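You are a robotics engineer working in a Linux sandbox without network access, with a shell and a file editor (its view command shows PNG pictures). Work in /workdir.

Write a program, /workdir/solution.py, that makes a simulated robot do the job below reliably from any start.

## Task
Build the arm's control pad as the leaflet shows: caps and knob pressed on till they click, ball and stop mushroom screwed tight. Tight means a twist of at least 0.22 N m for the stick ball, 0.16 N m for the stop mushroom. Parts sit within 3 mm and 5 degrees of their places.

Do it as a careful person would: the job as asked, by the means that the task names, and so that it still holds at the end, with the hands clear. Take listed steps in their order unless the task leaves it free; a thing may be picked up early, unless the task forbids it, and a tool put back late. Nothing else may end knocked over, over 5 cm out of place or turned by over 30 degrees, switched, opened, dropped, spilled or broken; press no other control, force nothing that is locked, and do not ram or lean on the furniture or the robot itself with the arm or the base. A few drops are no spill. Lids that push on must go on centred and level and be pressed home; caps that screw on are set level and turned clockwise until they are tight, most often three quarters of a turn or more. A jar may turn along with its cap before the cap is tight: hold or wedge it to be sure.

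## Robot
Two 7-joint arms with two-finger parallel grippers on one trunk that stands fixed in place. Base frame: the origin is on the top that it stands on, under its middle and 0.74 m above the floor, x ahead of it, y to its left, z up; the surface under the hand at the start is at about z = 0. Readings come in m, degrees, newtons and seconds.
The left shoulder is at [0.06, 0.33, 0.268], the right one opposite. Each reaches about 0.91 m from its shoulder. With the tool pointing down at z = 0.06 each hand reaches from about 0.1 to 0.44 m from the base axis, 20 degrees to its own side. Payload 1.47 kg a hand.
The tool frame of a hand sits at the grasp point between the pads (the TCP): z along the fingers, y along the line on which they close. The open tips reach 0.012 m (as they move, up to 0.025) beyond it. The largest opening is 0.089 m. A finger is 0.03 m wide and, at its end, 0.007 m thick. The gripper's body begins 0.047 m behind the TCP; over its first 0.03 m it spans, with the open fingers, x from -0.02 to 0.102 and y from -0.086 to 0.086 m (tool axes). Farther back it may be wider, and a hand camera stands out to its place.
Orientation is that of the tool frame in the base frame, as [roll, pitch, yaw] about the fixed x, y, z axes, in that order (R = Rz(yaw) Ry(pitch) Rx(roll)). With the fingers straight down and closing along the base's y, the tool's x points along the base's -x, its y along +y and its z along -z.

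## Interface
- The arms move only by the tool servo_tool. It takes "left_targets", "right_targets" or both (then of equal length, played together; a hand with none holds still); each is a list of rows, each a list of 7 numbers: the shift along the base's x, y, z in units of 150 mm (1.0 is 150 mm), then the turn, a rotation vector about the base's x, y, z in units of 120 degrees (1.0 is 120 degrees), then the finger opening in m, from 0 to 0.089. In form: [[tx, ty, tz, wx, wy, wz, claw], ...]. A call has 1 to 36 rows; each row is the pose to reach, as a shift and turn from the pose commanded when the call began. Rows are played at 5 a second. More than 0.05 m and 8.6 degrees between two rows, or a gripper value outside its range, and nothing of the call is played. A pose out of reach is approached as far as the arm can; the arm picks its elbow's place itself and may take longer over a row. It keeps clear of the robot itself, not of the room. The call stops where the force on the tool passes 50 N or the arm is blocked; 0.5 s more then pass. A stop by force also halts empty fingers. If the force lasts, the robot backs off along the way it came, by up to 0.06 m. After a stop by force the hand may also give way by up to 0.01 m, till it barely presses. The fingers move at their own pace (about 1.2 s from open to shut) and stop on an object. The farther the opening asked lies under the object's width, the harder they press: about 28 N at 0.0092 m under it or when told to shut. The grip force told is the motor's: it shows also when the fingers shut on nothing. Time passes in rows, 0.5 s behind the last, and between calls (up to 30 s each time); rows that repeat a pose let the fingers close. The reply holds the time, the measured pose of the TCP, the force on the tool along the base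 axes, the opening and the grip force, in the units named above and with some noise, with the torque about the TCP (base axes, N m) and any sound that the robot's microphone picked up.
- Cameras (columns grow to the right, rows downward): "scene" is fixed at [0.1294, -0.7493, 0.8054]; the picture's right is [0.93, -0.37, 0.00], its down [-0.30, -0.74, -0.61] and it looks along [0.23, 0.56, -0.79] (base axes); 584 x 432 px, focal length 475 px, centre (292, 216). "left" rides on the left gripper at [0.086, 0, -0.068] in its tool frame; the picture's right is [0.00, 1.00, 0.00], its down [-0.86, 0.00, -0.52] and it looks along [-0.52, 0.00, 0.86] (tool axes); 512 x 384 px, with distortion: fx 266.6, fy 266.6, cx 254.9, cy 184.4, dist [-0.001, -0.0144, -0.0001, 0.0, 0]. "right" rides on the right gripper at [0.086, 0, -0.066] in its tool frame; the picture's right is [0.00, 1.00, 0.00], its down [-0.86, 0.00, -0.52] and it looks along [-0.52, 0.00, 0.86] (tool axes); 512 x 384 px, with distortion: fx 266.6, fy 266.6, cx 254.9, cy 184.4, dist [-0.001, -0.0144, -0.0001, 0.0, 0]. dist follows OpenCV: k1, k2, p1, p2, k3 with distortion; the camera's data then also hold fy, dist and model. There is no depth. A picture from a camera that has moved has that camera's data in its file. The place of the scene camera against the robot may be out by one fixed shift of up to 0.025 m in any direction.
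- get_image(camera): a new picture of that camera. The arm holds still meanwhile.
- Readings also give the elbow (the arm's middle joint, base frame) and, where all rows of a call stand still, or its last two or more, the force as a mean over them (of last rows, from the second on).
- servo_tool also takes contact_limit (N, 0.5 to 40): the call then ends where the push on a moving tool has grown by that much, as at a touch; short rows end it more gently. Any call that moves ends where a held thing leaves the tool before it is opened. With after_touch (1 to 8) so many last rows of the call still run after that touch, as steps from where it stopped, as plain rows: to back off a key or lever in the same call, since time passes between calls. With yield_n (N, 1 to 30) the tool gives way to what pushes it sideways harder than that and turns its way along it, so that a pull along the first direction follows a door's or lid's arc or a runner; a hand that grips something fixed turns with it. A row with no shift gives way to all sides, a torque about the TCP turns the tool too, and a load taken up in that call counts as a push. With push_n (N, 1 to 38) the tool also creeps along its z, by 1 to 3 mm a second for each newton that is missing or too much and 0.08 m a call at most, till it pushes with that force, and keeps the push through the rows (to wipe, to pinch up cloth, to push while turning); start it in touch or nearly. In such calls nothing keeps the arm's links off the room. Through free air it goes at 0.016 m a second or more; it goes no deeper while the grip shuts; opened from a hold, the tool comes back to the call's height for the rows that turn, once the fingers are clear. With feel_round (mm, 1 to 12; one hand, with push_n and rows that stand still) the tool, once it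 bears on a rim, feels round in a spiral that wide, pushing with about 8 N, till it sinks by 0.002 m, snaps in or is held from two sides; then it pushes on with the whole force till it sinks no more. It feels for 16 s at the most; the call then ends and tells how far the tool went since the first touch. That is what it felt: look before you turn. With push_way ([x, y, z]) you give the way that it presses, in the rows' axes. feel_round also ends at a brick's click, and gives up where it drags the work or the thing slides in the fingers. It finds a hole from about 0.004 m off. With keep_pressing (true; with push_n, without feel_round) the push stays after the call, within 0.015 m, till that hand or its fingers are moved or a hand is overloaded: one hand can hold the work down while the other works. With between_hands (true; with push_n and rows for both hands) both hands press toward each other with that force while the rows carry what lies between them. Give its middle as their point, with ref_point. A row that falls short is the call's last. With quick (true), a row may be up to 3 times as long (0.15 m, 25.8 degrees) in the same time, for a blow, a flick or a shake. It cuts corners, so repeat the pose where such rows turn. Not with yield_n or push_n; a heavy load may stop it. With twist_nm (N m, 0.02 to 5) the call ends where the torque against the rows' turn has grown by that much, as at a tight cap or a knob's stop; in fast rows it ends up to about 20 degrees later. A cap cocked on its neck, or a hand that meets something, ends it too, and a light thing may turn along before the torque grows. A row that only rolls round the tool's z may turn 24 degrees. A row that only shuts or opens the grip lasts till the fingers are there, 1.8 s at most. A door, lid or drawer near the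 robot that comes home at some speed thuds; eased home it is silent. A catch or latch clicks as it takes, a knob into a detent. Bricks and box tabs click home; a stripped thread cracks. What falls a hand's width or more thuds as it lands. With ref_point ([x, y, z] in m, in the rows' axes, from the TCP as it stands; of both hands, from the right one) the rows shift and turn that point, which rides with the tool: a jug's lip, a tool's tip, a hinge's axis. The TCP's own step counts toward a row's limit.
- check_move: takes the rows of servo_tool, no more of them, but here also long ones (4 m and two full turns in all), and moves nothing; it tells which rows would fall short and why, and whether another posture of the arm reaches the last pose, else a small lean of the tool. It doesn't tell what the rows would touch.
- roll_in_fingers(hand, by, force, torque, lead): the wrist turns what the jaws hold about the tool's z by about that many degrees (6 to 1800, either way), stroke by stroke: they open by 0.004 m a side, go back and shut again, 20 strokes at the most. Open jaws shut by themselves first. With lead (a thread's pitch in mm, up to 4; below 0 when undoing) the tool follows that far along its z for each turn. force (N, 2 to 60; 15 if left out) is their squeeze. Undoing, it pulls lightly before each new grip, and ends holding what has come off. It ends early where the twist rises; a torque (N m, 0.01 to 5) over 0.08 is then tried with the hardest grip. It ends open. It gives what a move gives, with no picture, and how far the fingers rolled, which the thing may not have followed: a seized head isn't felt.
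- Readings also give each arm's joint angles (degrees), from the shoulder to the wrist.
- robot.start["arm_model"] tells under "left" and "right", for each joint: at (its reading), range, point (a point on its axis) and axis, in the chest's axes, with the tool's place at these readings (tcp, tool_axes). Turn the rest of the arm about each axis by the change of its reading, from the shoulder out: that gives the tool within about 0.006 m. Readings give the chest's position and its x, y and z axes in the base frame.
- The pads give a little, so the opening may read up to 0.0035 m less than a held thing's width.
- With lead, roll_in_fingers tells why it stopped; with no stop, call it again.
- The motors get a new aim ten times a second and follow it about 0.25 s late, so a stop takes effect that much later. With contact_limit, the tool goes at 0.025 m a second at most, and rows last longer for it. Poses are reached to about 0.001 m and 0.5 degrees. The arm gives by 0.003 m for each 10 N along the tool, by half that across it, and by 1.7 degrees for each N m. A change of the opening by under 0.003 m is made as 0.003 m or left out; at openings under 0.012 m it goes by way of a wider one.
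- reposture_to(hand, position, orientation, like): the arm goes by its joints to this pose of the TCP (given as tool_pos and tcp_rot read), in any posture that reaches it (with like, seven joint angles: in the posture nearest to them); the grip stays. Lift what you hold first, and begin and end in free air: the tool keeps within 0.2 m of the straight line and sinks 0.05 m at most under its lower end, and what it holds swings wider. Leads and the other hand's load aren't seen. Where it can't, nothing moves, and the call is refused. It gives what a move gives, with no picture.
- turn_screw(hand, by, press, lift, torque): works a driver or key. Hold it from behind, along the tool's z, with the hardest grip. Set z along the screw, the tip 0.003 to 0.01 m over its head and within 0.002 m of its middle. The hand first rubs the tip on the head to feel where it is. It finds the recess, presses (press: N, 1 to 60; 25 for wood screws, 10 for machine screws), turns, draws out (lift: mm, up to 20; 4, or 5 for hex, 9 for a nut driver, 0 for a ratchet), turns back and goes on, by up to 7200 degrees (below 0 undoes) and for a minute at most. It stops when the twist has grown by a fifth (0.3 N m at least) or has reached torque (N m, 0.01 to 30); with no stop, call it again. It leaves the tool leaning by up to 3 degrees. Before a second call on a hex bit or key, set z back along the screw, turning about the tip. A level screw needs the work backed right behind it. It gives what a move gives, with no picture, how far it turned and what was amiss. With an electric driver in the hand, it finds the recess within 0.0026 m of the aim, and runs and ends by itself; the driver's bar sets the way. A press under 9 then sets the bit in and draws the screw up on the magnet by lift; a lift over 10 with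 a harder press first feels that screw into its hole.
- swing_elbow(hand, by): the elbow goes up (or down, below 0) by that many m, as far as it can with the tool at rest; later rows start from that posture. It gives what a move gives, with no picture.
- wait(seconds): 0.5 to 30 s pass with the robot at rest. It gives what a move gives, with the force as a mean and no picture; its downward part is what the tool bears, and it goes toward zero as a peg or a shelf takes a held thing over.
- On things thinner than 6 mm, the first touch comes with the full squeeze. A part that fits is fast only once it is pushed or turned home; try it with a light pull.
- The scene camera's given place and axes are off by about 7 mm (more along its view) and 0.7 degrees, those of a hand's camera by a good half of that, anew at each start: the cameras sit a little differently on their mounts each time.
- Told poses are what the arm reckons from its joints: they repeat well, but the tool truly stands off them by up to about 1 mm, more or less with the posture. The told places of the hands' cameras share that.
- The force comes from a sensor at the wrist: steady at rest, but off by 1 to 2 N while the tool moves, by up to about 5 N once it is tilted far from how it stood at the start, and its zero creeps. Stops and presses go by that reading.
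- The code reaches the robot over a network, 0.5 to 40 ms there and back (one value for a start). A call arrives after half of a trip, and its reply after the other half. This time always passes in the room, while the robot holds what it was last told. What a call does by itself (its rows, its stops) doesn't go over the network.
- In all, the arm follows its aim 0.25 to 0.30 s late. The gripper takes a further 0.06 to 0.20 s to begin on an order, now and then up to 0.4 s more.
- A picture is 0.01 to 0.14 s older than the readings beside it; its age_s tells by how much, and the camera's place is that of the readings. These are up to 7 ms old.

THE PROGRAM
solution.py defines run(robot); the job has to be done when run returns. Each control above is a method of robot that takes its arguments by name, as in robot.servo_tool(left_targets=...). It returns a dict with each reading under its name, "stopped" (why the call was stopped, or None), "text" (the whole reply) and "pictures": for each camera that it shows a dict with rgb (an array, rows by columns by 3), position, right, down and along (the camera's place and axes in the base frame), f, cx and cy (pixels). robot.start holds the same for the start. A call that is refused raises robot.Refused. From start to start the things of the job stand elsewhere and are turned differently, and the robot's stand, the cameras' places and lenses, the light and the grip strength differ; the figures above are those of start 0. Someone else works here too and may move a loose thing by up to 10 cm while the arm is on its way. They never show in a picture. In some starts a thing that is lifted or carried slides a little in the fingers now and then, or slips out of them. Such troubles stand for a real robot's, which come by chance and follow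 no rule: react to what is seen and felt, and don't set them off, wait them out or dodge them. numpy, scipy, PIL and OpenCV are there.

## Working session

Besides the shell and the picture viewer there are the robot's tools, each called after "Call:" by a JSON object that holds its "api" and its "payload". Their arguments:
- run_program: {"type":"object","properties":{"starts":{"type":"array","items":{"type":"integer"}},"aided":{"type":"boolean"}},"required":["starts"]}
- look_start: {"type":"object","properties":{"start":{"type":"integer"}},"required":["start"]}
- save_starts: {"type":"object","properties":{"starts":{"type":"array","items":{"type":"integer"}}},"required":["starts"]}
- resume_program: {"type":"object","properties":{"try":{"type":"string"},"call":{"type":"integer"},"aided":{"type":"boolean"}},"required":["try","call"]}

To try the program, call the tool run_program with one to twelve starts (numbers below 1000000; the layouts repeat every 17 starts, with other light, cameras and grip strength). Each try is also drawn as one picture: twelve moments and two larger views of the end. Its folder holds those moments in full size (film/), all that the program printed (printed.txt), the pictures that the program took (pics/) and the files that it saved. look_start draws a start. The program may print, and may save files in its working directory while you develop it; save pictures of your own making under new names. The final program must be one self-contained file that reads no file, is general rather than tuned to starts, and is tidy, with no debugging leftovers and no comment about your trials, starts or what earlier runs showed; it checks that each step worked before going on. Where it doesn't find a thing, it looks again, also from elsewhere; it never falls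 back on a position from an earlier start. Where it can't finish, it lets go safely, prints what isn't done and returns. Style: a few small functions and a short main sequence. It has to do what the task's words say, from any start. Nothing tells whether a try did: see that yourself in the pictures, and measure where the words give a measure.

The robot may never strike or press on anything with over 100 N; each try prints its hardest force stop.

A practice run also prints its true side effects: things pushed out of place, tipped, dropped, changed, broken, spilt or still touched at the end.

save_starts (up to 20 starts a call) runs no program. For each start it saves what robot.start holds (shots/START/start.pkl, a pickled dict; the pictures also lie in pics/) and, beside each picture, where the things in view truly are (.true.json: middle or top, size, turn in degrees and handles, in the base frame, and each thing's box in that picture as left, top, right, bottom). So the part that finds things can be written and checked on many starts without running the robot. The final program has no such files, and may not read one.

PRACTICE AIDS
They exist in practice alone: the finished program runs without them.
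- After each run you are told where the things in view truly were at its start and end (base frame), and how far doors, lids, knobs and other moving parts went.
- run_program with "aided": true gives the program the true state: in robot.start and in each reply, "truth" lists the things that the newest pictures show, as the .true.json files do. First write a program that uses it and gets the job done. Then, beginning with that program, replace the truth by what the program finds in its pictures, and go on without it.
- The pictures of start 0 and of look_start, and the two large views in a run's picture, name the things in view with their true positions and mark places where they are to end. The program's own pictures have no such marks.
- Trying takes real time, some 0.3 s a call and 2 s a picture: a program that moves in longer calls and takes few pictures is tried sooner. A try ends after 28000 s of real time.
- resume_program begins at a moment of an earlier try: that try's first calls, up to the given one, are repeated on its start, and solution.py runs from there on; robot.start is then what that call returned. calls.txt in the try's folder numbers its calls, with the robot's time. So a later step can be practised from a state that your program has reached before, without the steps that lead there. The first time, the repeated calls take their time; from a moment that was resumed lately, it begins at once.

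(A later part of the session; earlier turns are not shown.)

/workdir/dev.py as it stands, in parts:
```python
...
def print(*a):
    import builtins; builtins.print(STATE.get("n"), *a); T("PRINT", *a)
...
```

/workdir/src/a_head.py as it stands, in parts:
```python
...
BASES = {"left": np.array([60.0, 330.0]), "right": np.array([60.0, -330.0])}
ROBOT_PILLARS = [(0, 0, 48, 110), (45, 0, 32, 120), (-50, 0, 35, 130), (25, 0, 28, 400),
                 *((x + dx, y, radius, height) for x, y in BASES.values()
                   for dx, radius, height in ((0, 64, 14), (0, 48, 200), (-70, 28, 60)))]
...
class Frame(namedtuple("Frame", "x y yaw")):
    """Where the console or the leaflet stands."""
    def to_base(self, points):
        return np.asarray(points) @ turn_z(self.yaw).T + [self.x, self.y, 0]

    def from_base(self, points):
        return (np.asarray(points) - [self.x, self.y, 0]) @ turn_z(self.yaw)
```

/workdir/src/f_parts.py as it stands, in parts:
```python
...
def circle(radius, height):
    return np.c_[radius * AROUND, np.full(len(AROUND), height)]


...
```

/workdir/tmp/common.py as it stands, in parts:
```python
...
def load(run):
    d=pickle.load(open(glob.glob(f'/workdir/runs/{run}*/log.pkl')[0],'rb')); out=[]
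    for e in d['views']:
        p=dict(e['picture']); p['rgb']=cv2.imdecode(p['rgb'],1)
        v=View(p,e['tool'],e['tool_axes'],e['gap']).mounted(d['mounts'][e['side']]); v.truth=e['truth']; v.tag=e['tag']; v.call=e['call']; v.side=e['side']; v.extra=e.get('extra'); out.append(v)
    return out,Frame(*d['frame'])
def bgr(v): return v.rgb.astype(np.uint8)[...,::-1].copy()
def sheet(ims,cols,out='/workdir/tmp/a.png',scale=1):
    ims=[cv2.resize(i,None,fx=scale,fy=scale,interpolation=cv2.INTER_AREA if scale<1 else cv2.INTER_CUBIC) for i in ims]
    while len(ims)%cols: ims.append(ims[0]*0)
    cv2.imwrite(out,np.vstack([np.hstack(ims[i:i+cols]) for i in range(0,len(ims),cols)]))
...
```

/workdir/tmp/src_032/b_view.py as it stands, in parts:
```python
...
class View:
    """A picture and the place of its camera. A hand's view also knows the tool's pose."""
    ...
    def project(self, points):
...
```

```bash
cd /workdir; cat src/c_labels.py; cat tr.sh tmp/sub.py tmp/common.py tmp/t18.py tmp/t9.py; ls runs runs/035* | head -80
```

```text
# ---------------------------------------------------------------- reading the console's labels

@lru_cache(None)
def drawn(word, step):
    """The ink of a printed label, with step mm to the pixel and rows along v."""
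    widths = [next(width for letters, width in LETTER_WIDTHS.items() if letter in letters) for letter in word]
    widths = np.array(widths) * min(1.0, 35.7 / sum(widths)) * 40
    sheet, left = np.zeros((450, 1610), np.float32), 805 - widths.sum() / 2
    for letter, width in zip(word, widths):
        glyph = cv2.putText(np.zeros((200, 200), np.uint8), letter, (40, 150), cv2.FONT_HERSHEY_SIMPLEX, 4, 1, 16)
        x, y, w, h = cv2.boundingRect(glyph)
        inset = 0 if letter in "TVW" else 24
        first, last = round(left + inset), round(left + width - inset)
        sheet[71:379, first:last] = cv2.resize(glyph[y:y + h, x:x + w].astype(np.float32), (last - first, 308))
        left += width
    small = cv2.resize(sheet[::-1], grid(LABEL_HALF, step).shape[1::-1], interpolation=cv2.INTER_AREA)
    return cv2.GaussianBlur(small, (0, 0), 1.6)


def ink(view, frame, middle, half, step):
    """How much darker than its surroundings each point of a piece of the console's top looks."""
    pixels = view.project(frame.to_base(grid(half, step) + [*middle, TOP]))
    grey = view.sample(pixels).mean(-1) + 1
    size = int(5 / step) | 1
    paper = cv2.morphologyEx(cv2.GaussianBlur(grey, (0, 0), 0.5 / step), cv2.MORPH_CLOSE, np.ones((size, size)))
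    return (1 - grey / cv2.blur(paper, (size, size))) * view.inside(pixels)


def summit(scores):
    """The highest score and its place from the middle, as columns and rows with fractions."""
    row, column = np.unravel_index(scores[1:-1, 1:-1].argmax(), np.array(scores.shape) - 2)
    near = scores[row:row + 3, column:column + 3]
    fraction = [np.clip((a - c) / min(2 * (a - 2 * b + c), -1e-6), -1, 1) for a, b, c in (near[1], near[:, 1])]
    return near[1, 1], np.array([column, row]) + 1 + fraction - (np.array(scores.shape[::-1]) - 1) / 2


def read_labels(view, frame, slack=5.0, step=0.25):
    """Pairs of a label's place on the console and its pixel, for those seen near where they are due."""
    found = []
    for word, place in LABELS.items():
        if view.inside(view.project(frame.to_base(grid(LABEL_HALF, 5.0) + [*place, TOP]))).all():
            patch = ink(view, frame, place, LABEL_HALF + slack, step)
            score, shift = summit(cv2.matchTemplate(patch, drawn(word, step), cv2.TM_CCOEFF_NORMED))
            if score > 0.78:
                found.append(([*place, TOP], view.project(frame.to_base([*(place + shift * step), TOP]))))
    return found


def search_labels(view, frame, reach=130, turn=30):
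    """The place near the given one where the pattern of all labels fits best."""
    pattern = np.zeros(grid(HALF, 1.0).shape[:2], np.float32)
    for word, place in LABELS.items():
        label = drawn(word, 1.0)
        column, row = np.round(place + HALF - LABEL_HALF).astype(int)
        pattern[row:row + label.shape[0], column:column + label.shape[1]] = label
    pattern -= cv2.GaussianBlur(pattern, (0, 0), 6)
    found = []
    for change in np.arange(-turn, turn + 1, 1.5):
        turned = frame._replace(yaw=frame.yaw + change)
        patch = np.clip(ink(view, turned, (0, 0), HALF + reach, 1.0), 0, 0.4)
        score, shift = summit(cv2.matchTemplate(patch, pattern, cv2.TM_CCORR))
        found.append((score, Frame(*turned.to_base([*shift, 0])[:2], turned.yaw)))
    return max(found)[1]


def misfit(view, frame, labels):
    return np.ravel([view.project(frame.to_base(place)) - pixel for place, pixel in labels])


def locate_console(view, frame, least=2):
    """Where the labels put the console, or None if too few of them can be read."""
    labels = read_labels(view, frame)
    if len(labels) < least:
        frame = search_labels(view, frame)
        labels = read_labels(view, frame)
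    if len(labels) < least:
        return None
    fit = least_squares(lambda x: np.r_[misfit(view, Frame(*x), labels), 0.2 * (x[2] - frame.yaw)], frame,
                        loss="soft_l1", f_scale=0.3)
    return Frame(*fit.x)


def fit_mount(views, frame, mount):
    """The camera's mount and the console's place that best explain the labels in views from all round."""
    def errors(x):
        parts = [misfit(view.mounted(x[3:]), Frame(*x[:3]), labels) for view, labels in sights]
        return np.concatenate(parts + [0.02 * (x[3:] - mount)])

    x = np.r_[frame, mount]
    for slack in (12.0, 3.0):
        sights = [(view, read_labels(view.mounted(x[3:]), Frame(*x[:3]), slack)) for view in views]
        fit = least_squares(errors, x, loss="soft_l1", f_scale=0.4)
        x = fit.x
    if sum(len(labels) > 1 for _, labels in sights) < 0.7 * len(views) or np.median(np.abs(fit.fun)) > 0.5:
        raise Trouble("the views of the console do not agree")
    return Frame(*x[:3]), x[3:]
#!/bin/bash
grep -E "${2:-STEP|PRINT|FIT|press|screw|tighten|ease}" /workdir/runs/$1/trace.txt | sed 's/contact=/c/; s/tilt /t/; s/[a-z]* joints allow.*]//' | cut -c1-${3:-150}
def sub(f,*pairs):
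    f='/workdir/'+f; s=open(f).read()
    for a,b in pairs:
        if isinstance(a,tuple): i=s.index(a[0]); j=s.index(a[1],i) if a[1] else len(s); s=s[:i]+b+s[j:]
        else: assert a in s,(f,a); s=s.replace(a,b)
    open(f,'w').write(s)
import pickle,json,time,glob,sys
exec(''.join(open(f).read() for f in sorted(glob.glob('/workdir/src/*.py'))))
np.set_printoptions(suppress=True,precision=2,linewidth=190)
def load(run):
    d=pickle.load(open(glob.glob(f'/workdir/runs/{run}*/log.pkl')[0],'rb')); out=[]
    for e in d['views']:
        p=dict(e['picture']); p['rgb']=cv2.imdecode(p['rgb'],1)
        v=View(p,e['tool'],e['tool_axes'],e['gap']).mounted(d['mounts'][e['side']]); v.truth=e['truth']; v.tag=e['tag']; v.call=e['call']; v.side=e['side']; v.extra=e.get('extra'); out.append(v)
    return out,Frame(*d['frame'])
def bgr(v): return v.rgb.astype(np.uint8)[...,::-1].copy()
def sheet(ims,cols,out='/workdir/tmp/a.png',scale=1):
    ims=[cv2.resize(i,None,fx=scale,fy=scale,interpolation=cv2.INTER_AREA if scale<1 else cv2.INTER_CUBIC) for i in ims]
    while len(ims)%cols: ims.append(ims[0]*0)
    cv2.imwrite(out,np.vstack([np.hstack(ims[i:i+cols]) for i in range(0,len(ims),cols)]))
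RUNS=['025_start0','027_start5','027_start16','029_start2','029_start3','029_start4','029_start6','029_start7','029_start12']
def truths(V):
    T={}
    for v in V:
        for t in v.truth or []:
            if t['size'][0]<0.06: T[tuple(t['centre'])]=t['name'].split()[1]
    return [(n,np.array(c)*1000) for c,n in T.items()]
def top_colour(v,f):
    px=v.project(f.to_base(grid(HALF-10,5.0)+[0,0,TOP])); c=v.sample(px)[v.inside(px)&(px[...,1]<230)]
    return np.median(c,0) if len(c)>300 else None
def mkbench(V,f):
    b=Bench(f); W=[v for v in V if 'calib' in v.tag]
    b.leaflet=Frame(*V[-1].extra['leaflet']) if V[-1].extra and 'leaflet' in V[-1].extra else find_leaflet(W,f) if W else Frame(*f.to_base([0,200,0])[:2],f.yaw)
    return b
exec(open('tmp/common.py').read())
ims=[]
for n in (6,2,16,13):
    s=pickle.load(open(f'shots/{n}/start.pkl','rb')); v=View(s['pictures']['scene']); a=cv2.resize(bgr(v),None,fx=1.5,fy=1.5)
    for x,y,r,h in ROBOT_PILLARS+[(25,0,28,z) for z in (200,600,700,800)]:
        cv2.polylines(a,[(v.project(circle(r,h)+[x,y,0])*1.5).astype(np.int32)],True,(0,255,0))
    for side in BASES:
        P=np.array(s['arm_model'][side]['point'])*1000+[0,0,268]
        cv2.polylines(a,[(v.project(P)*1.5).astype(np.int32)],False,(0,0,255))
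        for p in P[[1,3,5,6]]: cv2.circle(a,tuple((v.project(p)*1.5).astype(int).tolist()),int(1.5*60*v.focal[0]/((p-v.origin)@v.axes[:,2])),(255,0,0))
    ims.append(a)
sheet(ims,2)
exec(open('tmp/common.py').read())
import collections
good=collections.defaultdict(list); ims=[]
for run in sys.argv[1:] or RUNS:
    V,f=load(run); B=mkbench(V,f); T=truths(V); t0=time.time(); names=collections.defaultdict(collections.Counter)
    for i,v in enumerate(V):
        B.parts=[]; P=see_parts(v,B); hid=hidden_table(v,B); bad=[]
        for p in P:
            m=[(np.linalg.norm(c[:2]-p.place),j) for j,(n,c) in enumerate(T) if n in p.kind.name]; d=min(m)[0] if m else 99
            if d<5: good[p.kind.name].append((p.score,d)); names[min(m)[1]][p.kind.name]+=1
            elif p.kind is KNOB and not any(n=='knob' for n,c in T) and p.score>.7: pass
            else: bad.append(('FP',p.kind.name,p.place.round(),round(float(p.score),2),v.project([*p.place,10]).round()))
        for n,c in T:
            px=v.project(circle(22,c[2])+[*c[:2],0])
            if v.inside(px,3).all() and v.sample(px[None],hid).max()<.5 and np.linalg.norm(c-v.origin)<400 and not any(n in p.kind.name and np.linalg.norm(c[:2]-p.place)<5 for p in P):
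                bad.append(('MISS',n,c[:2],round(np.linalg.norm(c-v.origin)),v.project(c).round()))
        for b in bad:
            print(run,i,*b); im=v.sample(b[-1]+grid((30,30),.4)[...,:2]).astype(np.uint8)[...,::-1].copy()
            cv2.putText(im,f'{b[0]} {b[1]}',(2,12),0,.4,(0,255,255)); cv2.putText(im,f'{run[9:]}:{i} {b[3]}',(2,145),0,.4,(0,255,255)); ims.append(im)
    print(run,'s/view',round((time.time()-t0)/len(V),2),[dict(c) for c in names.values() if len(c)>1])
for k,g in good.items(): g=np.array(g); print(k,len(g),'score',np.percentile(g[:,0],[0,5,25,50]),'err',np.percentile(g[:,1],[50,95,100]))
sheet(ims[:96],12)
runs:
002_start1
003_start0
004_start1
005_start3
006_start3
008_start1
009_start0
009_start1
010_start1
011_start1
012_start1
013_start1
014_start1
015_start1
016_start1
017_start1
018_start1
019_start1
020_start1
021_start1
022_start1
023_start1
024_start1
025_start0
025_start5
026_start5
027_start16
027_start5
028_start5
029_start12
029_start2
029_start3
029_start4
029_start6
029_start7
030_start1
030_start3
031_start1
031_start16
031_start3
031_start6
032_start0
032_start2
033_start103
033_start105
033_start106
033_start107
033_start109
033_start110
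033_start111
033_start114
033_start115
033_start116
033_start118
033_start6
034_start6
035_start6

runs/035_start6:
calls.txt
film
film.png
log.pkl
pics
printed.txt
solution.py
trace.txt
```

```bash
cd /workdir; python3 tmp/t18.py; cat runs/035_start6/printed.txt | cut -c1-220; ls shots; python3 - <<'E'
import pickle, numpy as np
np.set_printoptions(suppress=True,precision=4,linewidth=170)
s=pickle.load(open('shots/6/start.pkl','rb'))
print(s.keys())
for side in ('left','right'):
    for k,v in s['arm_model'][side].items(): print(side,k,np.array(v).tolist())
E
```

```text
8 start 21.9 [430. -37. 260. 180.  -0.] [ -8. -12.  42. 121.   8.  68.  -6.] elbow side -39 None
9 servo 23.1 [400. -40. 200. 180.   0.] [ -4. -16.  42. 134.  13.  58. -10.] elbow side -54 None
10 servo 26.5 [400.  40. 200. 180.   0.] [-44. -11.   4. 134.   1.  58.  -1.] elbow side -4 None
11 servo 30.3 [220. -50. 200. 180.   0.] [ 15. -61.  28. 161.  26.  78. -26.] elbow side -155 None
12 servo 34.7 [220. -50. 200.  40.   0.] [  52.  -54.   -1.  162.   -1.   71. -139.] elbow side 7 None
14 servo 43.3 [220. -50. 200. 320.   0.] [-18. -85.  46. 158.  46. 101.  88.] elbow side -281 None
15 servo 47.7 [220.  40. 200. 180.   0.] [-45. -54.   4. 162.   3.  72.  -4.] elbow side -20 None
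16 servo 52.0 [ 220. -106.  200.  180.    0.] [ 52. -72.  40. 159.  38.  88. -40.] elbow side -233 None
17 servo 52.9 [ 219. -105.  200.  180.   -0.] [ 52. -72.  40. 159.  38.  88. -40.] elbow side -234 None
18 servo 58.5 [300. -40. 140. 300.   0.] [-32. -65.  65. 152.  57.  79.  74.] elbow side -259 None
19 servo 62.5 [400. -40. 200. 180.   0.] [-33. -30.  66. 132.  30.  65. -24.] elbow side -135 None
20   swung 63.6 [400. -40. 200. 180.   0.] [-14. -18.  50. 133.  16.  59. -13.] elbow side -71 None
21 servo 67.0 [400.  40. 200. 180.   0.] [-54. -12.  13. 134.   3.  58.  -2.] elbow side -14 None
22   swung 67.9 [400.  40. 201. 180.  -0.] [-54. -12.  13. 134.   3.  58.  -2.] elbow side -13 None
23 servo 71.7 [220. -50. 200. 180.   0.] [ 11. -63.  32. 161.  28.  80. -29.] elbow side -173 None
24   swung 72.9 [220. -50. 200. 180.   0.] [ 32. -55.  15. 162.  13.  73. -13.] elbow side -79 None
25 servo 77.3 [220. -50. 200.  40.   0.] [  68.  -55.  -16.  162.  -13.   73. -127.] elbow side 78 None
26   swung 78.3 [220. -50. 200.  40.  -0.] [  59.  -54.   -8.  162.   -6.   72. -134.] elbow side 39 None
27 servo 86.1 [220. -50. 200. 320.   0.] [-12. -79.  44. 158.  43.  95.  93.] elbow side -264 None
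28   swung 88.2 [220. -50. 200. 320.   0.] [-11. -78.  43. 158.  43.  94.  94.] elbow side -262 None
29 servo 92.5 [220.  40. 200. 180.   0.] [-36. -54.  -4. 163.  -3.  71.   3.] elbow side 17 None
30   swung 93.4 [219.  40. 199. 180.  -0.] [-36. -54.  -4. 163.  -3.  71.   3.] elbow side 17 None
31 repost 96.5 [400. -40. 200. 180.   0.] [ 38. -11.   2. 134.   0.  58.  -0.] elbow side -2 None
31 [ 40. -11.   0. 134.   0.  58.   0.] []
32 repost 99.6 [400.  40. 199. 180.  -0.] [-38. -11.  -2. 134.  -0.  57.   0.] elbow side 1 None
33 repost 102.1 [221. -50. 200. 180.   0.] [ 49. -53.   1. 162.   1.  71.  -0.] elbow side -4 None
34 repost 106.3 [220. -50. 200.  40.   0.] [  51.  -54.   -1.  163.   -1.   71. -139.] elbow side 5 None
35 repost 112.5 [219. -50. 200. 320.   0.] [ 47. -54.   3. 163.   2.  71. 138.] elbow side -15 None
36 repost 116.0 [220.  40. 199. 180.  -0.] [-39. -54.  -1. 163.  -1.  71.   1.] elbow side 4 None
37 repost 120.0 [ 220. -130.  200.  180.   -0.] [127. -54.   2. 163.   2.  71.  -2.] elbow side -12 None
38 repost 123.3 [600. -10. 200.  60.  -0.] [   9.   27.    1.   86.   -0.   68. -120.] elbow side 2 None
39 repost 128.7 [300. -40. 140. 300.   0.] [ 38. -27.   2. 158.   1.  49. 119.] elbow side -6 None
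solution.py:1141: RuntimeWarning: invalid value encountered in arccos
  a = np.degrees(np.arccos((L1*L1 + d*d - L2*L2) / (2*L1*d))); b = np.degrees(np.arccos((L1*L1 + L2*L2 - d*d) / (2*L1*L2)))
39 refused Pose(radius=400, azimuth=-40, height=600, roll=180, lean=0) NaN is not a number from -1000 to 1000
40 repost 131.9 [180. -60. 140. 180.  -0.] [ 59. -65.   1. 176.   1.  69.  -1.] elbow side -4 None
41 repost 132.9 [150. -60. 140. 180.  -0.] [ 59. -79.   1. 180.   1.  79.  -1.] elbow side -5 None
42 repost 136.4 [680. -10. 140. 180.   0.] [10. 49.  0. 60. -0. 72.  0.] elbow side 0 None
43 repost 139.3 [200. -10. 139. 180.   0.] [ 10. -57.   1. 174.   0.  63.  -0.] elbow side -3 None
44 repost 143.0 [ 200. -160.  141.  180.    0.] [158. -57.   3. 174.   2.  63.  -2.] elbow side -11 None
45 repost 145.1 [ 450. -135.  140.  180.   -0.] [138.   3.  -3. 129.   0.  48.  -0.] elbow side -1 None
45 refused Pose(radius=450, azimuth=-60, height=140, roll=180, lean=0) it found no way there; nothing moved
45 {'get_image': [2.0, 3.0], 'check_move': [2.0, 2.0], 'servo_tool': [20.0, 87.0], 'swing_elbow': [6.0, 10.0], 'reposture_to': [15.0, 55.0]} cpu 7 pictures 1 real 166 sim 145
0
1
10
11
12
13
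14
15
16
17
18
19
2
20
21
22
23
24
25
26
27
28
29
3
30
31
32
33
34
35
36
4
5
6
7
8
9
dict_keys(['stopped', 'text', 'time_s', 'left_tool_pos', 'left_tcp_rot', 'left_wrist_force', 'left_ft_torque', 'left_finger_gap', 'left_finger_force', 'left_joint angles', 'left_elbow', 'right_tool_pos', 'right_tcp_rot', 'right_wrist_force', 'right_ft_torque', 'right_finger_gap', 'right_finger_force', 'right_joint angles', 'right_elbow', 'chest position', 'chest axes', 'pictures', 'arm_model'])
left at [-60.85, -21.57, 29.18, 118.75, 10.47, 80.44, 144.86]
left range [[-175.0, 175.0], [-116.0, 118.0], [-175.0, 175.0], [-3.0, 181.0], [-175.0, 175.0], [-95.0, 178.0], [-175.0, 175.0]]
left point [[0.06, 0.33, 0.0], [0.06, 0.33, 0.0], [0.0075, 0.2359, 0.2725], [0.0506, 0.2607, 0.2894], [0.3452, 0.4509, 0.3077], [0.3452, 0.4509, 0.3077], [0.4074, 0.4947, 0.2107]]
left axis [[0.0, 0.0, -1.0], [-0.8733, 0.4871, 0.0], [0.1791, 0.3211, -0.93], [-0.5416, 0.8213, 0.1793], [-0.8063, -0.5678, 0.1658], [-0.5758, 0.8176, 0.0001], [-0.0002, -0.0003, 1.0]]
left slides [False, False, False, False, False, False, False]
left tcp [0.4074, 0.4947, 0.0609]
left tool_axes [[-1.0, -0.0003, -0.0002], [-0.0003, 1.0, 0.0003], [0.0002, 0.0003, -1.0]]
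right at [23.88, 4.97, 13.69, 91.26, -1.22, 83.9, -142.31]
right range [[-175.0, 175.0], [-116.0, 118.0], [-175.0, 175.0], [-3.0, 181.0], [-175.0, 175.0], [-95.0, 178.0], [-175.0, 175.0]]
right point [[0.06, -0.33, 0.0], [0.06, -0.33, 0.0], [0.0832, -0.3197, 0.2919], [0.1246, -0.2878, 0.2875], [0.4018, -0.076, 0.3282], [0.4018, -0.076, 0.3282], [0.462, -0.0296, 0.2313]]
right axis [[0.0, 0.0, 1.0], [-0.4049, 0.9144, 0.0], [0.0792, 0.0351, 0.9962], [-0.609, 0.7929, 0.0205], [0.7873, 0.6074, -0.106], [-0.6109, 0.7917, -0.0006], [0.0006, -0.0003, -1.0]]
right slides [False, False, False, False, False, False, False]
right tcp [0.4621, -0.0296, 0.0815]
right tool_axes [[-1.0, 0.0005, -0.0006], [0.0005, 1.0, -0.0003], [0.0006, -0.0003, -1.0]]
```

View /workdir/tmp/a.png

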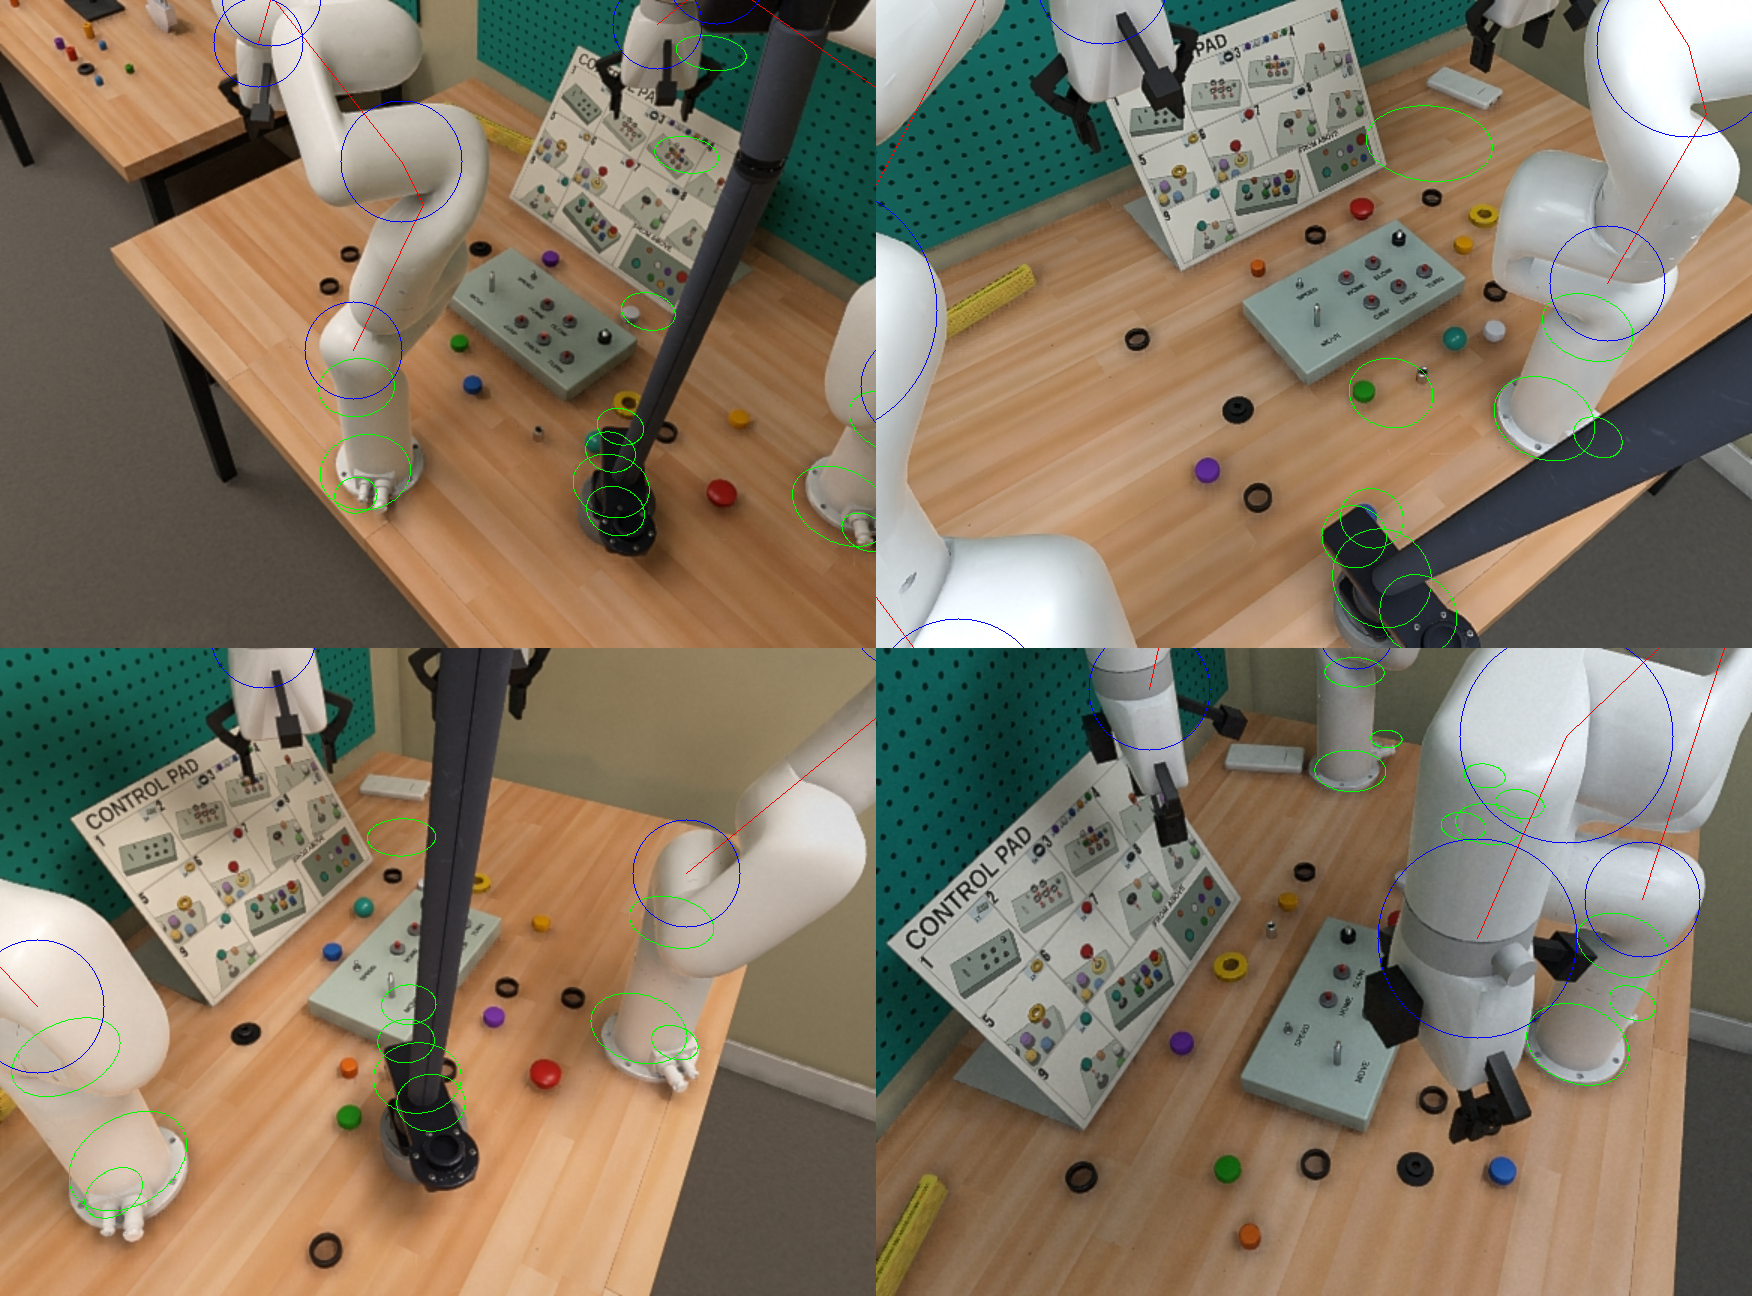

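```bash
cd /workdir; : > devopt.py; cat > tmp/t19.py <<'E'
exec(open('tmp/common.py').read())
ims=[]
for n in range(0,17):
    s=pickle.load(open(f'shots/{n}/start.pkl','rb')); v=View(s['pictures']['scene']); a=bgr(v)
    print(n, v.origin.round(), v.axes[:,2].round(2), v.focal[0])
    cv2.putText(a,str(n),(5,30),0,1,(0,255,255),2)
    for x,y,r,h in ROBOT_PILLARS[:1]:
        cv2.polylines(a,[(v.project(circle(r,h)+[x,y,0])).astype(np.int32)],True,(0,255,0))
    ims.append(a)
sheet(ims,5,scale=0.65)
E
python3 tmp/t19.py
```

```text
0 [ 129. -749.  805.] [ 0.23  0.56 -0.79] 474.7
1 [544. 953. 612.] [-0.3  -0.77 -0.56] 572.4
2 [-158.  194.  788.] [ 0.52 -0.37 -0.77] 463.2
3 [ 14. 221. 905.] [ 0.29 -0.49 -0.82] 454.7
4 [ 128.  -70. 1026.] [ 0.14 -0.03 -0.99] 423.6
5 [ 878. 1089.  784.] [-0.47 -0.68 -0.56] 593.5
6 [-654.  166. 1070.] [ 0.69  0.06 -0.72] 593.5
7 [ 21. 195. 933.] [ 0.24 -0.46 -0.86] 449.8
8 [-86. -18. 757.] [ 0.42 -0.1  -0.9 ] 230.9
9 [-185.  375.  730.] [ 0.42 -0.65 -0.64] 593.5
10 [-82. -23. 761.] [ 0.46 -0.13 -0.88] 224.5
11 [ 188. -846.  716.] [ 0.23  0.66 -0.71] 442.5
12 [ 589. 1032. 1150.] [-0.2  -0.58 -0.79] 593.5
13 [602. 704. 807.] [-0.27 -0.59 -0.76] 502.9
14 [-273. -131.  954.] [ 0.48  0.25 -0.84] 559.3
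15 [-85. -30. 761.] [ 0.44 -0.18 -0.88] 251.7
16 [-437.  116.  702.] [ 0.69 -0.22 -0.69] 447.7
```

View /workdir/tmp/a.png

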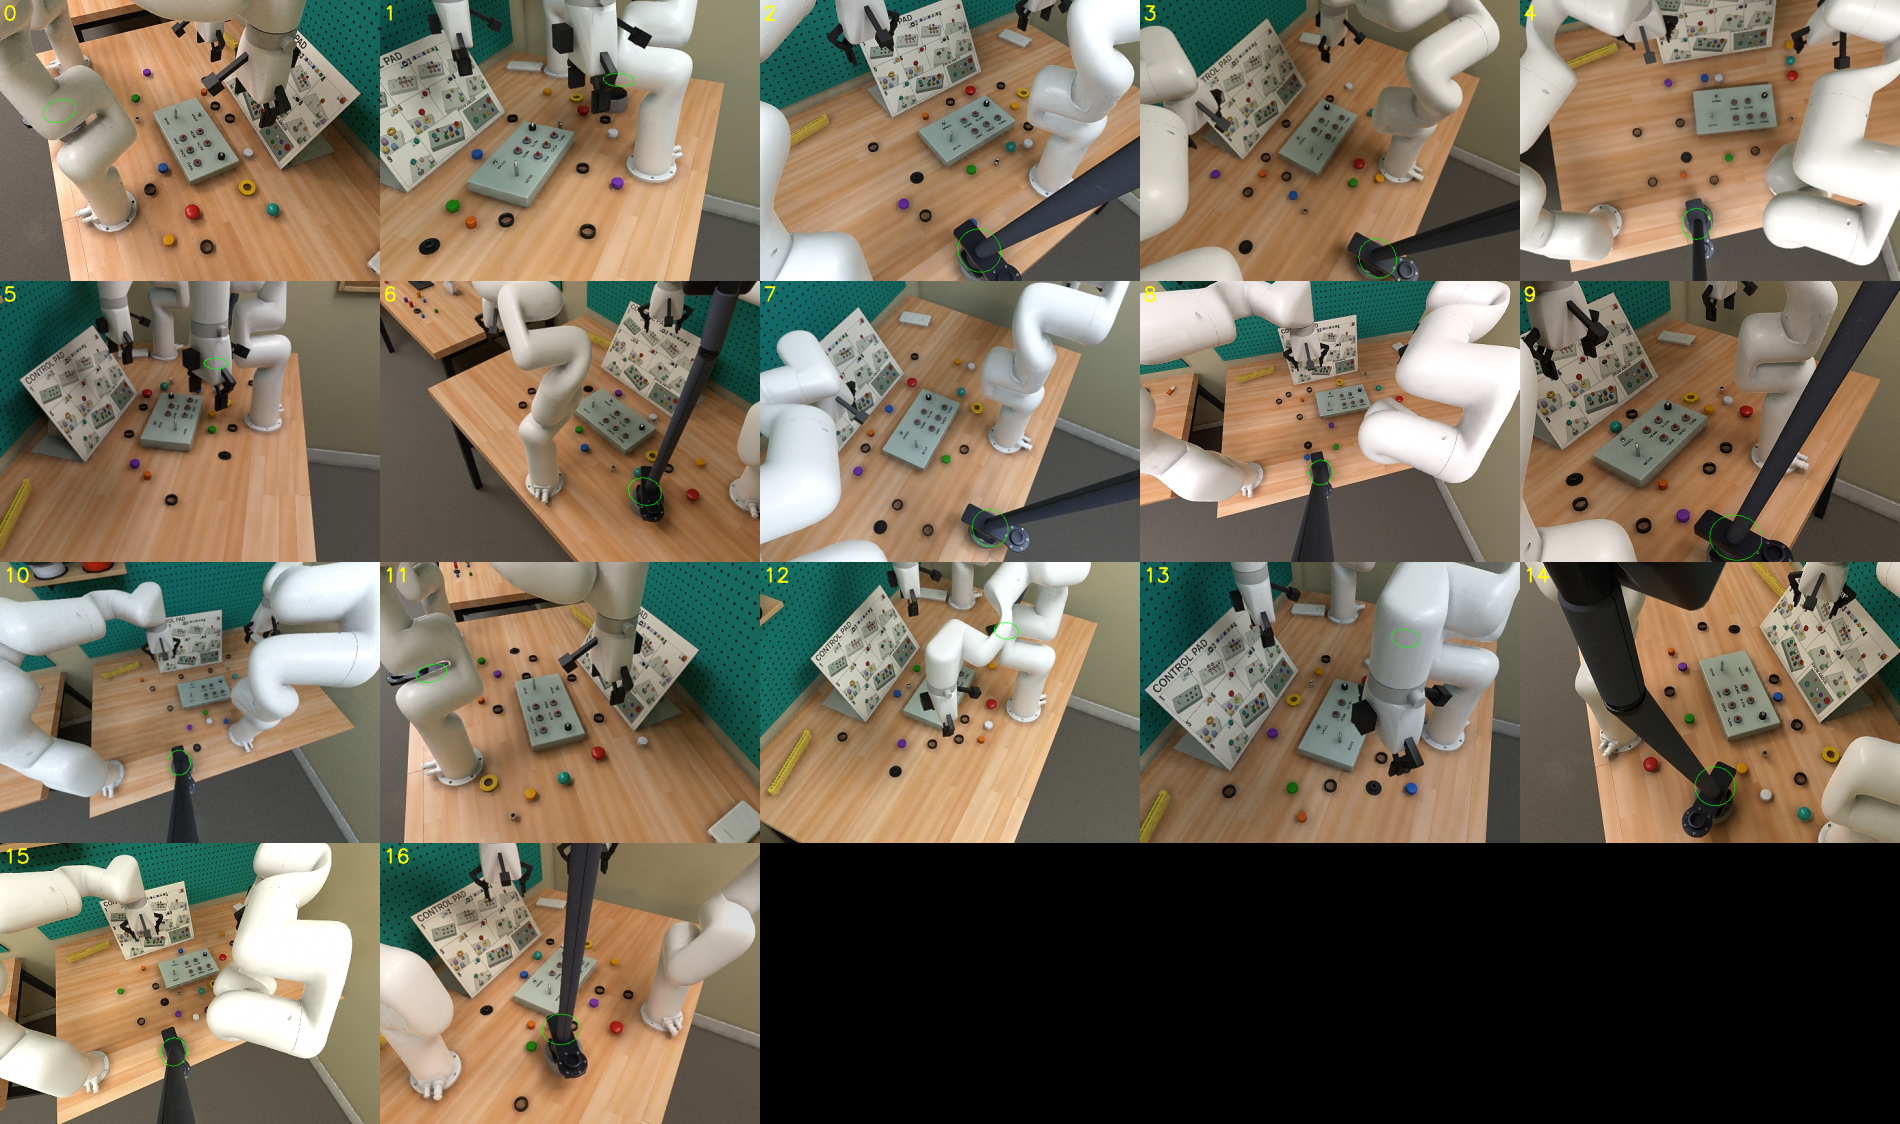

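```bash
cd /workdir; cat > tmp/t19.py <<'E'
exec(open('tmp/common.py').read())
obs={6:np.array([(625,445),(757,165)])/1.5,2:np.array([(524,582),(876,370)])/1.5,16:np.array([(425,447),(482,0)])/1.5,
14:np.array([(194,222),(102,130)])/.65,9:np.array([(217,254),(368,0)])/.65,7:np.array([(233,245),(380,198)])/.65}
V={n:View(pickle.load(open(f'shots/{n}/start.pkl','rb'))['pictures']['scene']) for n in obs}
def err(x):
    out=[]
    for n,o in obs.items():
        a,b=V[n].project(np.array([[x[0],x[1],120],[x[2],x[3],400]])); d=(b-a)/np.linalg.norm(b-a)
        out+=list((o-a)@[-d[1],d[0]])
    return out
f=least_squares(err,[0,0,-50,0]); print(f.x,np.round(f.fun,1)); x=f.x
ims=[]
for n in (6,2,16,14):
    v=V[n]; a=cv2.resize(bgr(v),None,fx=1.5,fy=1.5)
    for z in range(120,760,80):
        t=(z-120)/280; c=[x[0]+t*(x[2]-x[0]),x[1]+t*(x[3]-x[1]),0]
        P=circle(20,z)+c
        if ((P-v.origin)@v.axes[:,2]).min()>20: cv2.polylines(a,[(v.project(P)*1.5).astype(np.int32)],True,(0,255,0))
    ims.append(a)
sheet(ims,2,scale=.75)
E
python3 tmp/t19.py
```

```text
[ -4.89  -7.58 -78.67  -6.48] [ -7.   -5.    8.4   2.8   1.9  -3.    0.3  -8.8  -1.5  -3.5   1.4 -19.1]
```

View /workdir/tmp/a.png

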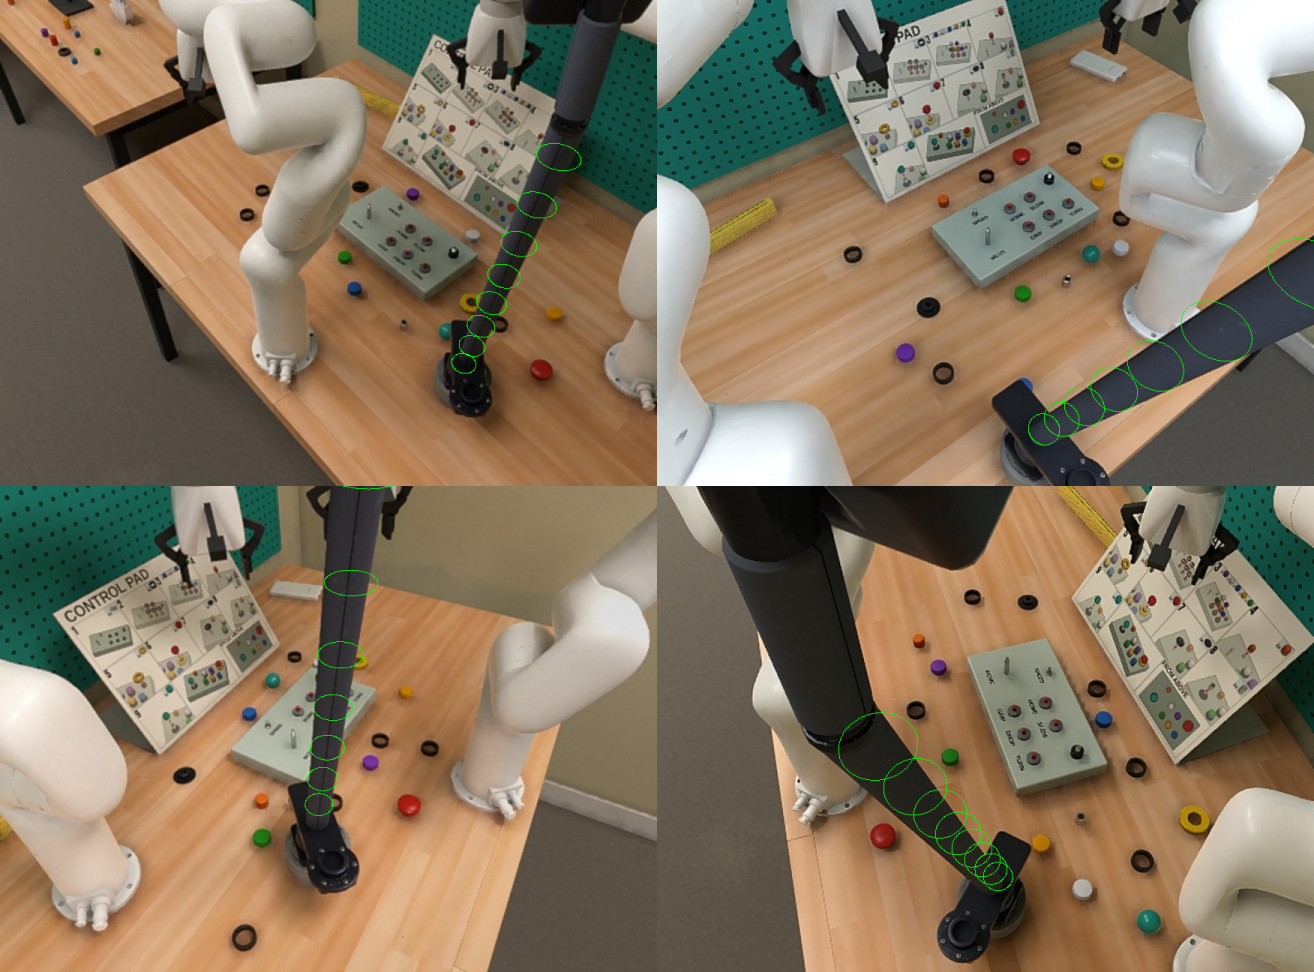

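```bash
cd /workdir; ls shots/6 shots/6/pics; python3 - <<'E'
import json,glob
for f in glob.glob('shots/6/pics/*scene*.true.json'):
    d=json.load(open(f)); 
    for t in (d if isinstance(d,list) else d.get('things',d)): print(str(t)[:230])
E
tail -30 runs/033_start115/printed.txt | cut -c1-200
```

```text
shots/6:
pics
start.pkl

shots/6/pics:
000_left.json
000_left.png
000_left.true.json
000_right.json
000_right.png
000_right.true.json
000_scene.json
000_scene.png
000_scene.true.json
{'name': 'pad console', 'centre': [0.348, 0.111, 0.04], 'size': [0.29, 0.16, 0.08], 'yaw': -135.0, 'tilt': 0, 'foot_top_z': [0.0, 0.08], 'box': [298, 165, 425, 268]}
{'name': 'button ring', 'centre': [0.145, -0.081, 0.006], 'size': [0.034, 0.034, 0.012], 'yaw': 152.0, 'tilt': 0, 'foot_top_z': [0.0, 0.012], 'box': [437, 281, 452, 296]}
{'name': 'button ring', 'centre': [0.497, 0.444, 0.006], 'size': [0.034, 0.034, 0.012], 'yaw': 77.0, 'tilt': 0, 'foot_top_z': [0.0, 0.012], 'box': [227, 164, 240, 175]}
{'name': 'button ring', 'centre': [0.413, 0.466, 0.006], 'size': [0.034, 0.034, 0.012], 'yaw': -122.0, 'tilt': 0, 'foot_top_z': [0.0, 0.012], 'box': [213, 185, 226, 197]}
{'name': 'button ring', 'centre': [0.464, 0.297, 0.006], 'size': [0.034, 0.034, 0.012], 'yaw': -25.0, 'tilt': 0, 'foot_top_z': [0.0, 0.012]}
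{'name': 'button ring', 'centre': [0.65, 0.243, 0.006], 'size': [0.034, 0.034, 0.012], 'yaw': -31.0, 'tilt': 0, 'foot_top_z': [0.0, 0.012]}
{'name': 'dust disc', 'centre': [0.533, 0.213, 0.006], 'size': [0.042, 0.042, 0.012], 'yaw': 39.0, 'tilt': 0, 'foot_top_z': [0.0, 0.012], 'box': [313, 161, 328, 172]}
{'name': 'stick sleeve', 'centre': [0.124, 0.105, 0.011], 'size': [0.016, 0.015, 0.022], 'yaw': -83.0, 'tilt': 0, 'foot_top_z': [0.0, 0.022], 'box': [355, 284, 363, 295]}
{'name': 'stop collar', 'centre': [0.192, -0.03, 0.006], 'size': [0.048, 0.048, 0.012], 'yaw': -43.0, 'tilt': 0, 'foot_top_z': [0.0, 0.013], 'box': [408, 261, 428, 280]}
{'name': 'button cap', 'centre': [0.294, 0.234, 0.01], 'size': [0.03, 0.03, 0.02], 'yaw': 93.0, 'tilt': 0, 'foot_top_z': [0.0, 0.02], 'box': [300, 223, 313, 235]}
{'name': 'button cap', 'centre': [0.174, -0.189, 0.01], 'size': [0.03, 0.03, 0.02], 'yaw': 142.0, 'tilt': 0, 'foot_top_z': [0.0, 0.02], 'box': [485, 273, 500, 286]}
{'name': 'button cap', 'centre': [0.209, 0.207, 0.01], 'size': [0.03, 0.03, 0.02], 'yaw': 52.0, 'tilt': 0, 'foot_top_z': [0.0, 0.02], 'box': [309, 250, 322, 263]}
{'name': 'button cap', 'centre': [0.377, -0.042, 0.01], 'size': [0.03, 0.03, 0.02], 'yaw': 56.0, 'tilt': 0, 'foot_top_z': [0.0, 0.02], 'box': [414, 204, 427, 216]}
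{'name': 'button cap', 'centre': [0.505, 0.089, 0.01], 'size': [0.03, 0.03, 0.02], 'yaw': 114.0, 'tilt': 0, 'foot_top_z': [0.0, 0.02], 'box': [361, 167, 373, 178]}
{'name': 'stick ball', 'centre': [0.113, 0.022, 0.016], 'size': [0.035, 0.035, 0.032], 'yaw': 148.0, 'tilt': 0, 'foot_top_z': [0.0, 0.032], 'box': [390, 287, 401, 303]}
{'name': 'stop mushroom', 'centre': [0.039, -0.146, 0.014], 'size': [0.04, 0.04, 0.027], 'yaw': 109.0, 'tilt': 0, 'foot_top_z': [0.0, 0.027], 'box': [471, 319, 492, 338]}
583 ball for MOVE: the ball is not where it was seen
729 > ['the right forearm leant on something, up to 101 N'] at [260.  76. 106.]
729 ball for MOVE: the right arm was stopped on its way (stopped in row 11 (right hand): the arm was blocked (forearm on something outside); the commanded pose is now the measured one)
731 > ['the right forearm leant on something, up to 56 N'] at [262.  90. 107.]
731 ball for MOVE: the right arm was stopped on its way (stopped in row 4 (right hand): the arm was blocked (forearm on something outside); the commanded pose is now the measured one)
739 > ['the right forearm leant on something, up to 90 N'] at [178. 168. 308.]
739 ball for MOVE: the right arm was stopped on its way (stopped in row 8 (right hand): the arm was blocked (forearm on something outside); the commanded pose is now the measured one)
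741 > ['the right forearm leant on something, up to 38 N'] at [179. 168. 308.]
741 ball for MOVE: the right arm was stopped on its way (stopped in row 3 (right hand): the arm was blocked (forearm on something outside); the commanded pose is now the measured one)
743 > ['the right forearm leant on something, up to 52 N'] at [183. 164. 296.]
743 ball for MOVE: the right arm was stopped on its way (stopped in row 3 (right hand): the arm was blocked (forearm on something outside); the commanded pose is now the measured one)
745 > ['the right forearm leant on something, up to 71 N'] at [181. 170. 308.]
745 ball for MOVE: the right arm was stopped on its way (stopped in row 3 (right hand): the arm was blocked (forearm on something outside); the commanded pose is now the measured one)
747 > ['the right forearm leant on something, up to 50 N'] at [182. 171. 307.]
747 ball for MOVE: the right arm was stopped on its way (stopped in row 3 (right hand): the arm was blocked (forearm on something outside); the commanded pose is now the measured one)
749 > ['the right forearm leant on something, up to 44 N'] at [183. 171. 307.]
749 ball for MOVE: the right arm was stopped on its way (stopped in row 3 (right hand): the arm was blocked (forearm on something outside); the commanded pose is now the measured one)
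751 > ['the right forearm leant on something, up to 50 N'] at [184. 170. 307.]
751 ball for MOVE: the right arm was stopped on its way (stopped in row 3 (right hand): the arm was blocked (forearm on something outside); the commanded pose is now the measured one)
751 post)
                                                                                                      ~~~~~^^^^^^^^^^^^^^^^^^^^^^^^^
  File "solution.py", line 1060, in do_step
    raise Trouble(f"the {kind.name} is not on the {post} post")
<run_path>.Trouble: the ball is not on the MOVE post

751 {'get_image': [85.0, 106.0], 'check_move': [341.0, 270.0], 'servo_tool': [324.0, 711.0], 'roll_in_fingers': [1.0, 119.0]} cpu 81 pictures 84 real 1357 sim 737
```

```bash
cd /workdir; cat > tmp/t20.py <<'E'
exec(open('tmp/common.py').read())
for r in sorted(glob.glob('runs/033*')):
    d=pickle.load(open(r+'/log.pkl','rb')); f=Frame(*d['frame']); L=Frame(*d['views'][-1]['extra']['leaflet']); n=int(r.split('start')[1])%17
    T=json.load(open(f'shots/{n}/pics/000_scene.true.json')); T=T if isinstance(T,list) else T['things']
    c=[t for t in T if 'console' in t['name']][0]
    print(n,np.array(f).round(),c['yaw'],'leaflet',f.from_base([L.x,L.y,0])[:2].round(),round(L.yaw-f.yaw,1),'bases in leaflet frame',[L.from_base([*b,0])[:2].round() for b in BASES.values()])
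E
python3 tmp/t20.py
```

```text
1 [ 354.  194. -134.] -134.0 leaflet [  7. 204.] -2.7 bases in leaflet frame [array([ 125., -503.]), array([575., -21.])]
3 [ 358. -298.  -90.] -90.0 leaflet [-12. 190.] 0.9 bases in leaflet frame [array([-626., -475.]), array([  34., -490.])]
4 [ 353. -211.  -97.] -97.0 leaflet [-38. 225.] 4.0 bases in leaflet frame [array([-502., -549.]), array([ 157., -514.])]
5 [ 317.  163. -134.] -134.0 leaflet [-42. 204.] -5.7 bases in leaflet frame [array([ 153., -492.]), array([575.,  15.])]
7 [ 342. -221.  -88.] -88.0 leaflet [-15. 213.] -3.0 bases in leaflet frame [array([-520., -504.]), array([ 140., -492.])]
8 [ 355. -201.  -91.] -91.0 leaflet [-52. 200.] 3.0 bases in leaflet frame [array([-501., -476.]), array([ 158., -503.])]
9 [ 362. -200.  -90.] -90.0 leaflet [ 54. 194.] 0.9 bases in leaflet frame [array([-594., -483.]), array([  66., -498.])]
12 [ 326.  168. -134.] -135.0 leaflet [-28. 192.] 1.0 bases in leaflet frame [array([  89., -496.]), array([569., -43.])]
13 [ 309.  175. -136.] -136.0 leaflet [-56. 228.] -0.8 bases in leaflet frame [array([ 137., -510.]), array([585., -25.])]
14 [ 337.   92. -134.] -135.0 leaflet [-48. 189.] 2.9 bases in leaflet frame [array([  43., -556.]), array([ 538., -119.])]
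16 [292. -63. -46.] -46.0 leaflet [ 13. 212.] 1.0 bases in leaflet frame [array([-459., -100.]), array([   9., -565.])]
6 [ 348.  111. -135.] -135.0 leaflet [-66. 193.] -0.8 bases in leaflet frame [array([ 121., -551.]), array([583., -79.])]
```

```bash
cd /workdir; cat > tmp/t21.py <<'E'
exec(open('tmp/common.py').read())
ims=[]
for n in map(int,sys.argv[1:]):
    s=pickle.load(open(f'shots/{n}/start.pkl','rb')); v=View(s['pictures']['scene']); a=cv2.resize(bgr(v),None,fx=1.5,fy=1.5)
    T=json.load(open(f'shots/{n}/pics/000_scene.true.json')); T=T if isinstance(T,list) else T['things']
    c=[t for t in T if 'console' in t['name']][0]; f=Frame(c['centre'][0]*1000,c['centre'][1]*1000,c['yaw'])
    def line(P,col):
        P=f.to_base(np.linspace(P[0],P[1],60)); P=P[(P-v.origin)@v.axes[:,2]>50]; px=v.project(P)*1.5; px=px[(abs(px)<3000).all(1)]
        if len(px): cv2.polylines(a,[px.astype(np.int32)],False,col)
    for vv,col in ((400,(0,255,0)),(500,(0,0,255))): line([(-900,vv,0),(900,vv,0)],col)
    for u in (500,600,700,800,-600,-800): line([(u,-400,0),(u,500,0)],(255,0,0) if u%200 else (255,255,0))
    cv2.putText(a,str(n),(5,30),0,1,(0,255,255),2)
    ims.append(a)
sheet(ims,2)
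E
python3 tmp/t21.py 12 5 10 16
```

```text
(no output)
```

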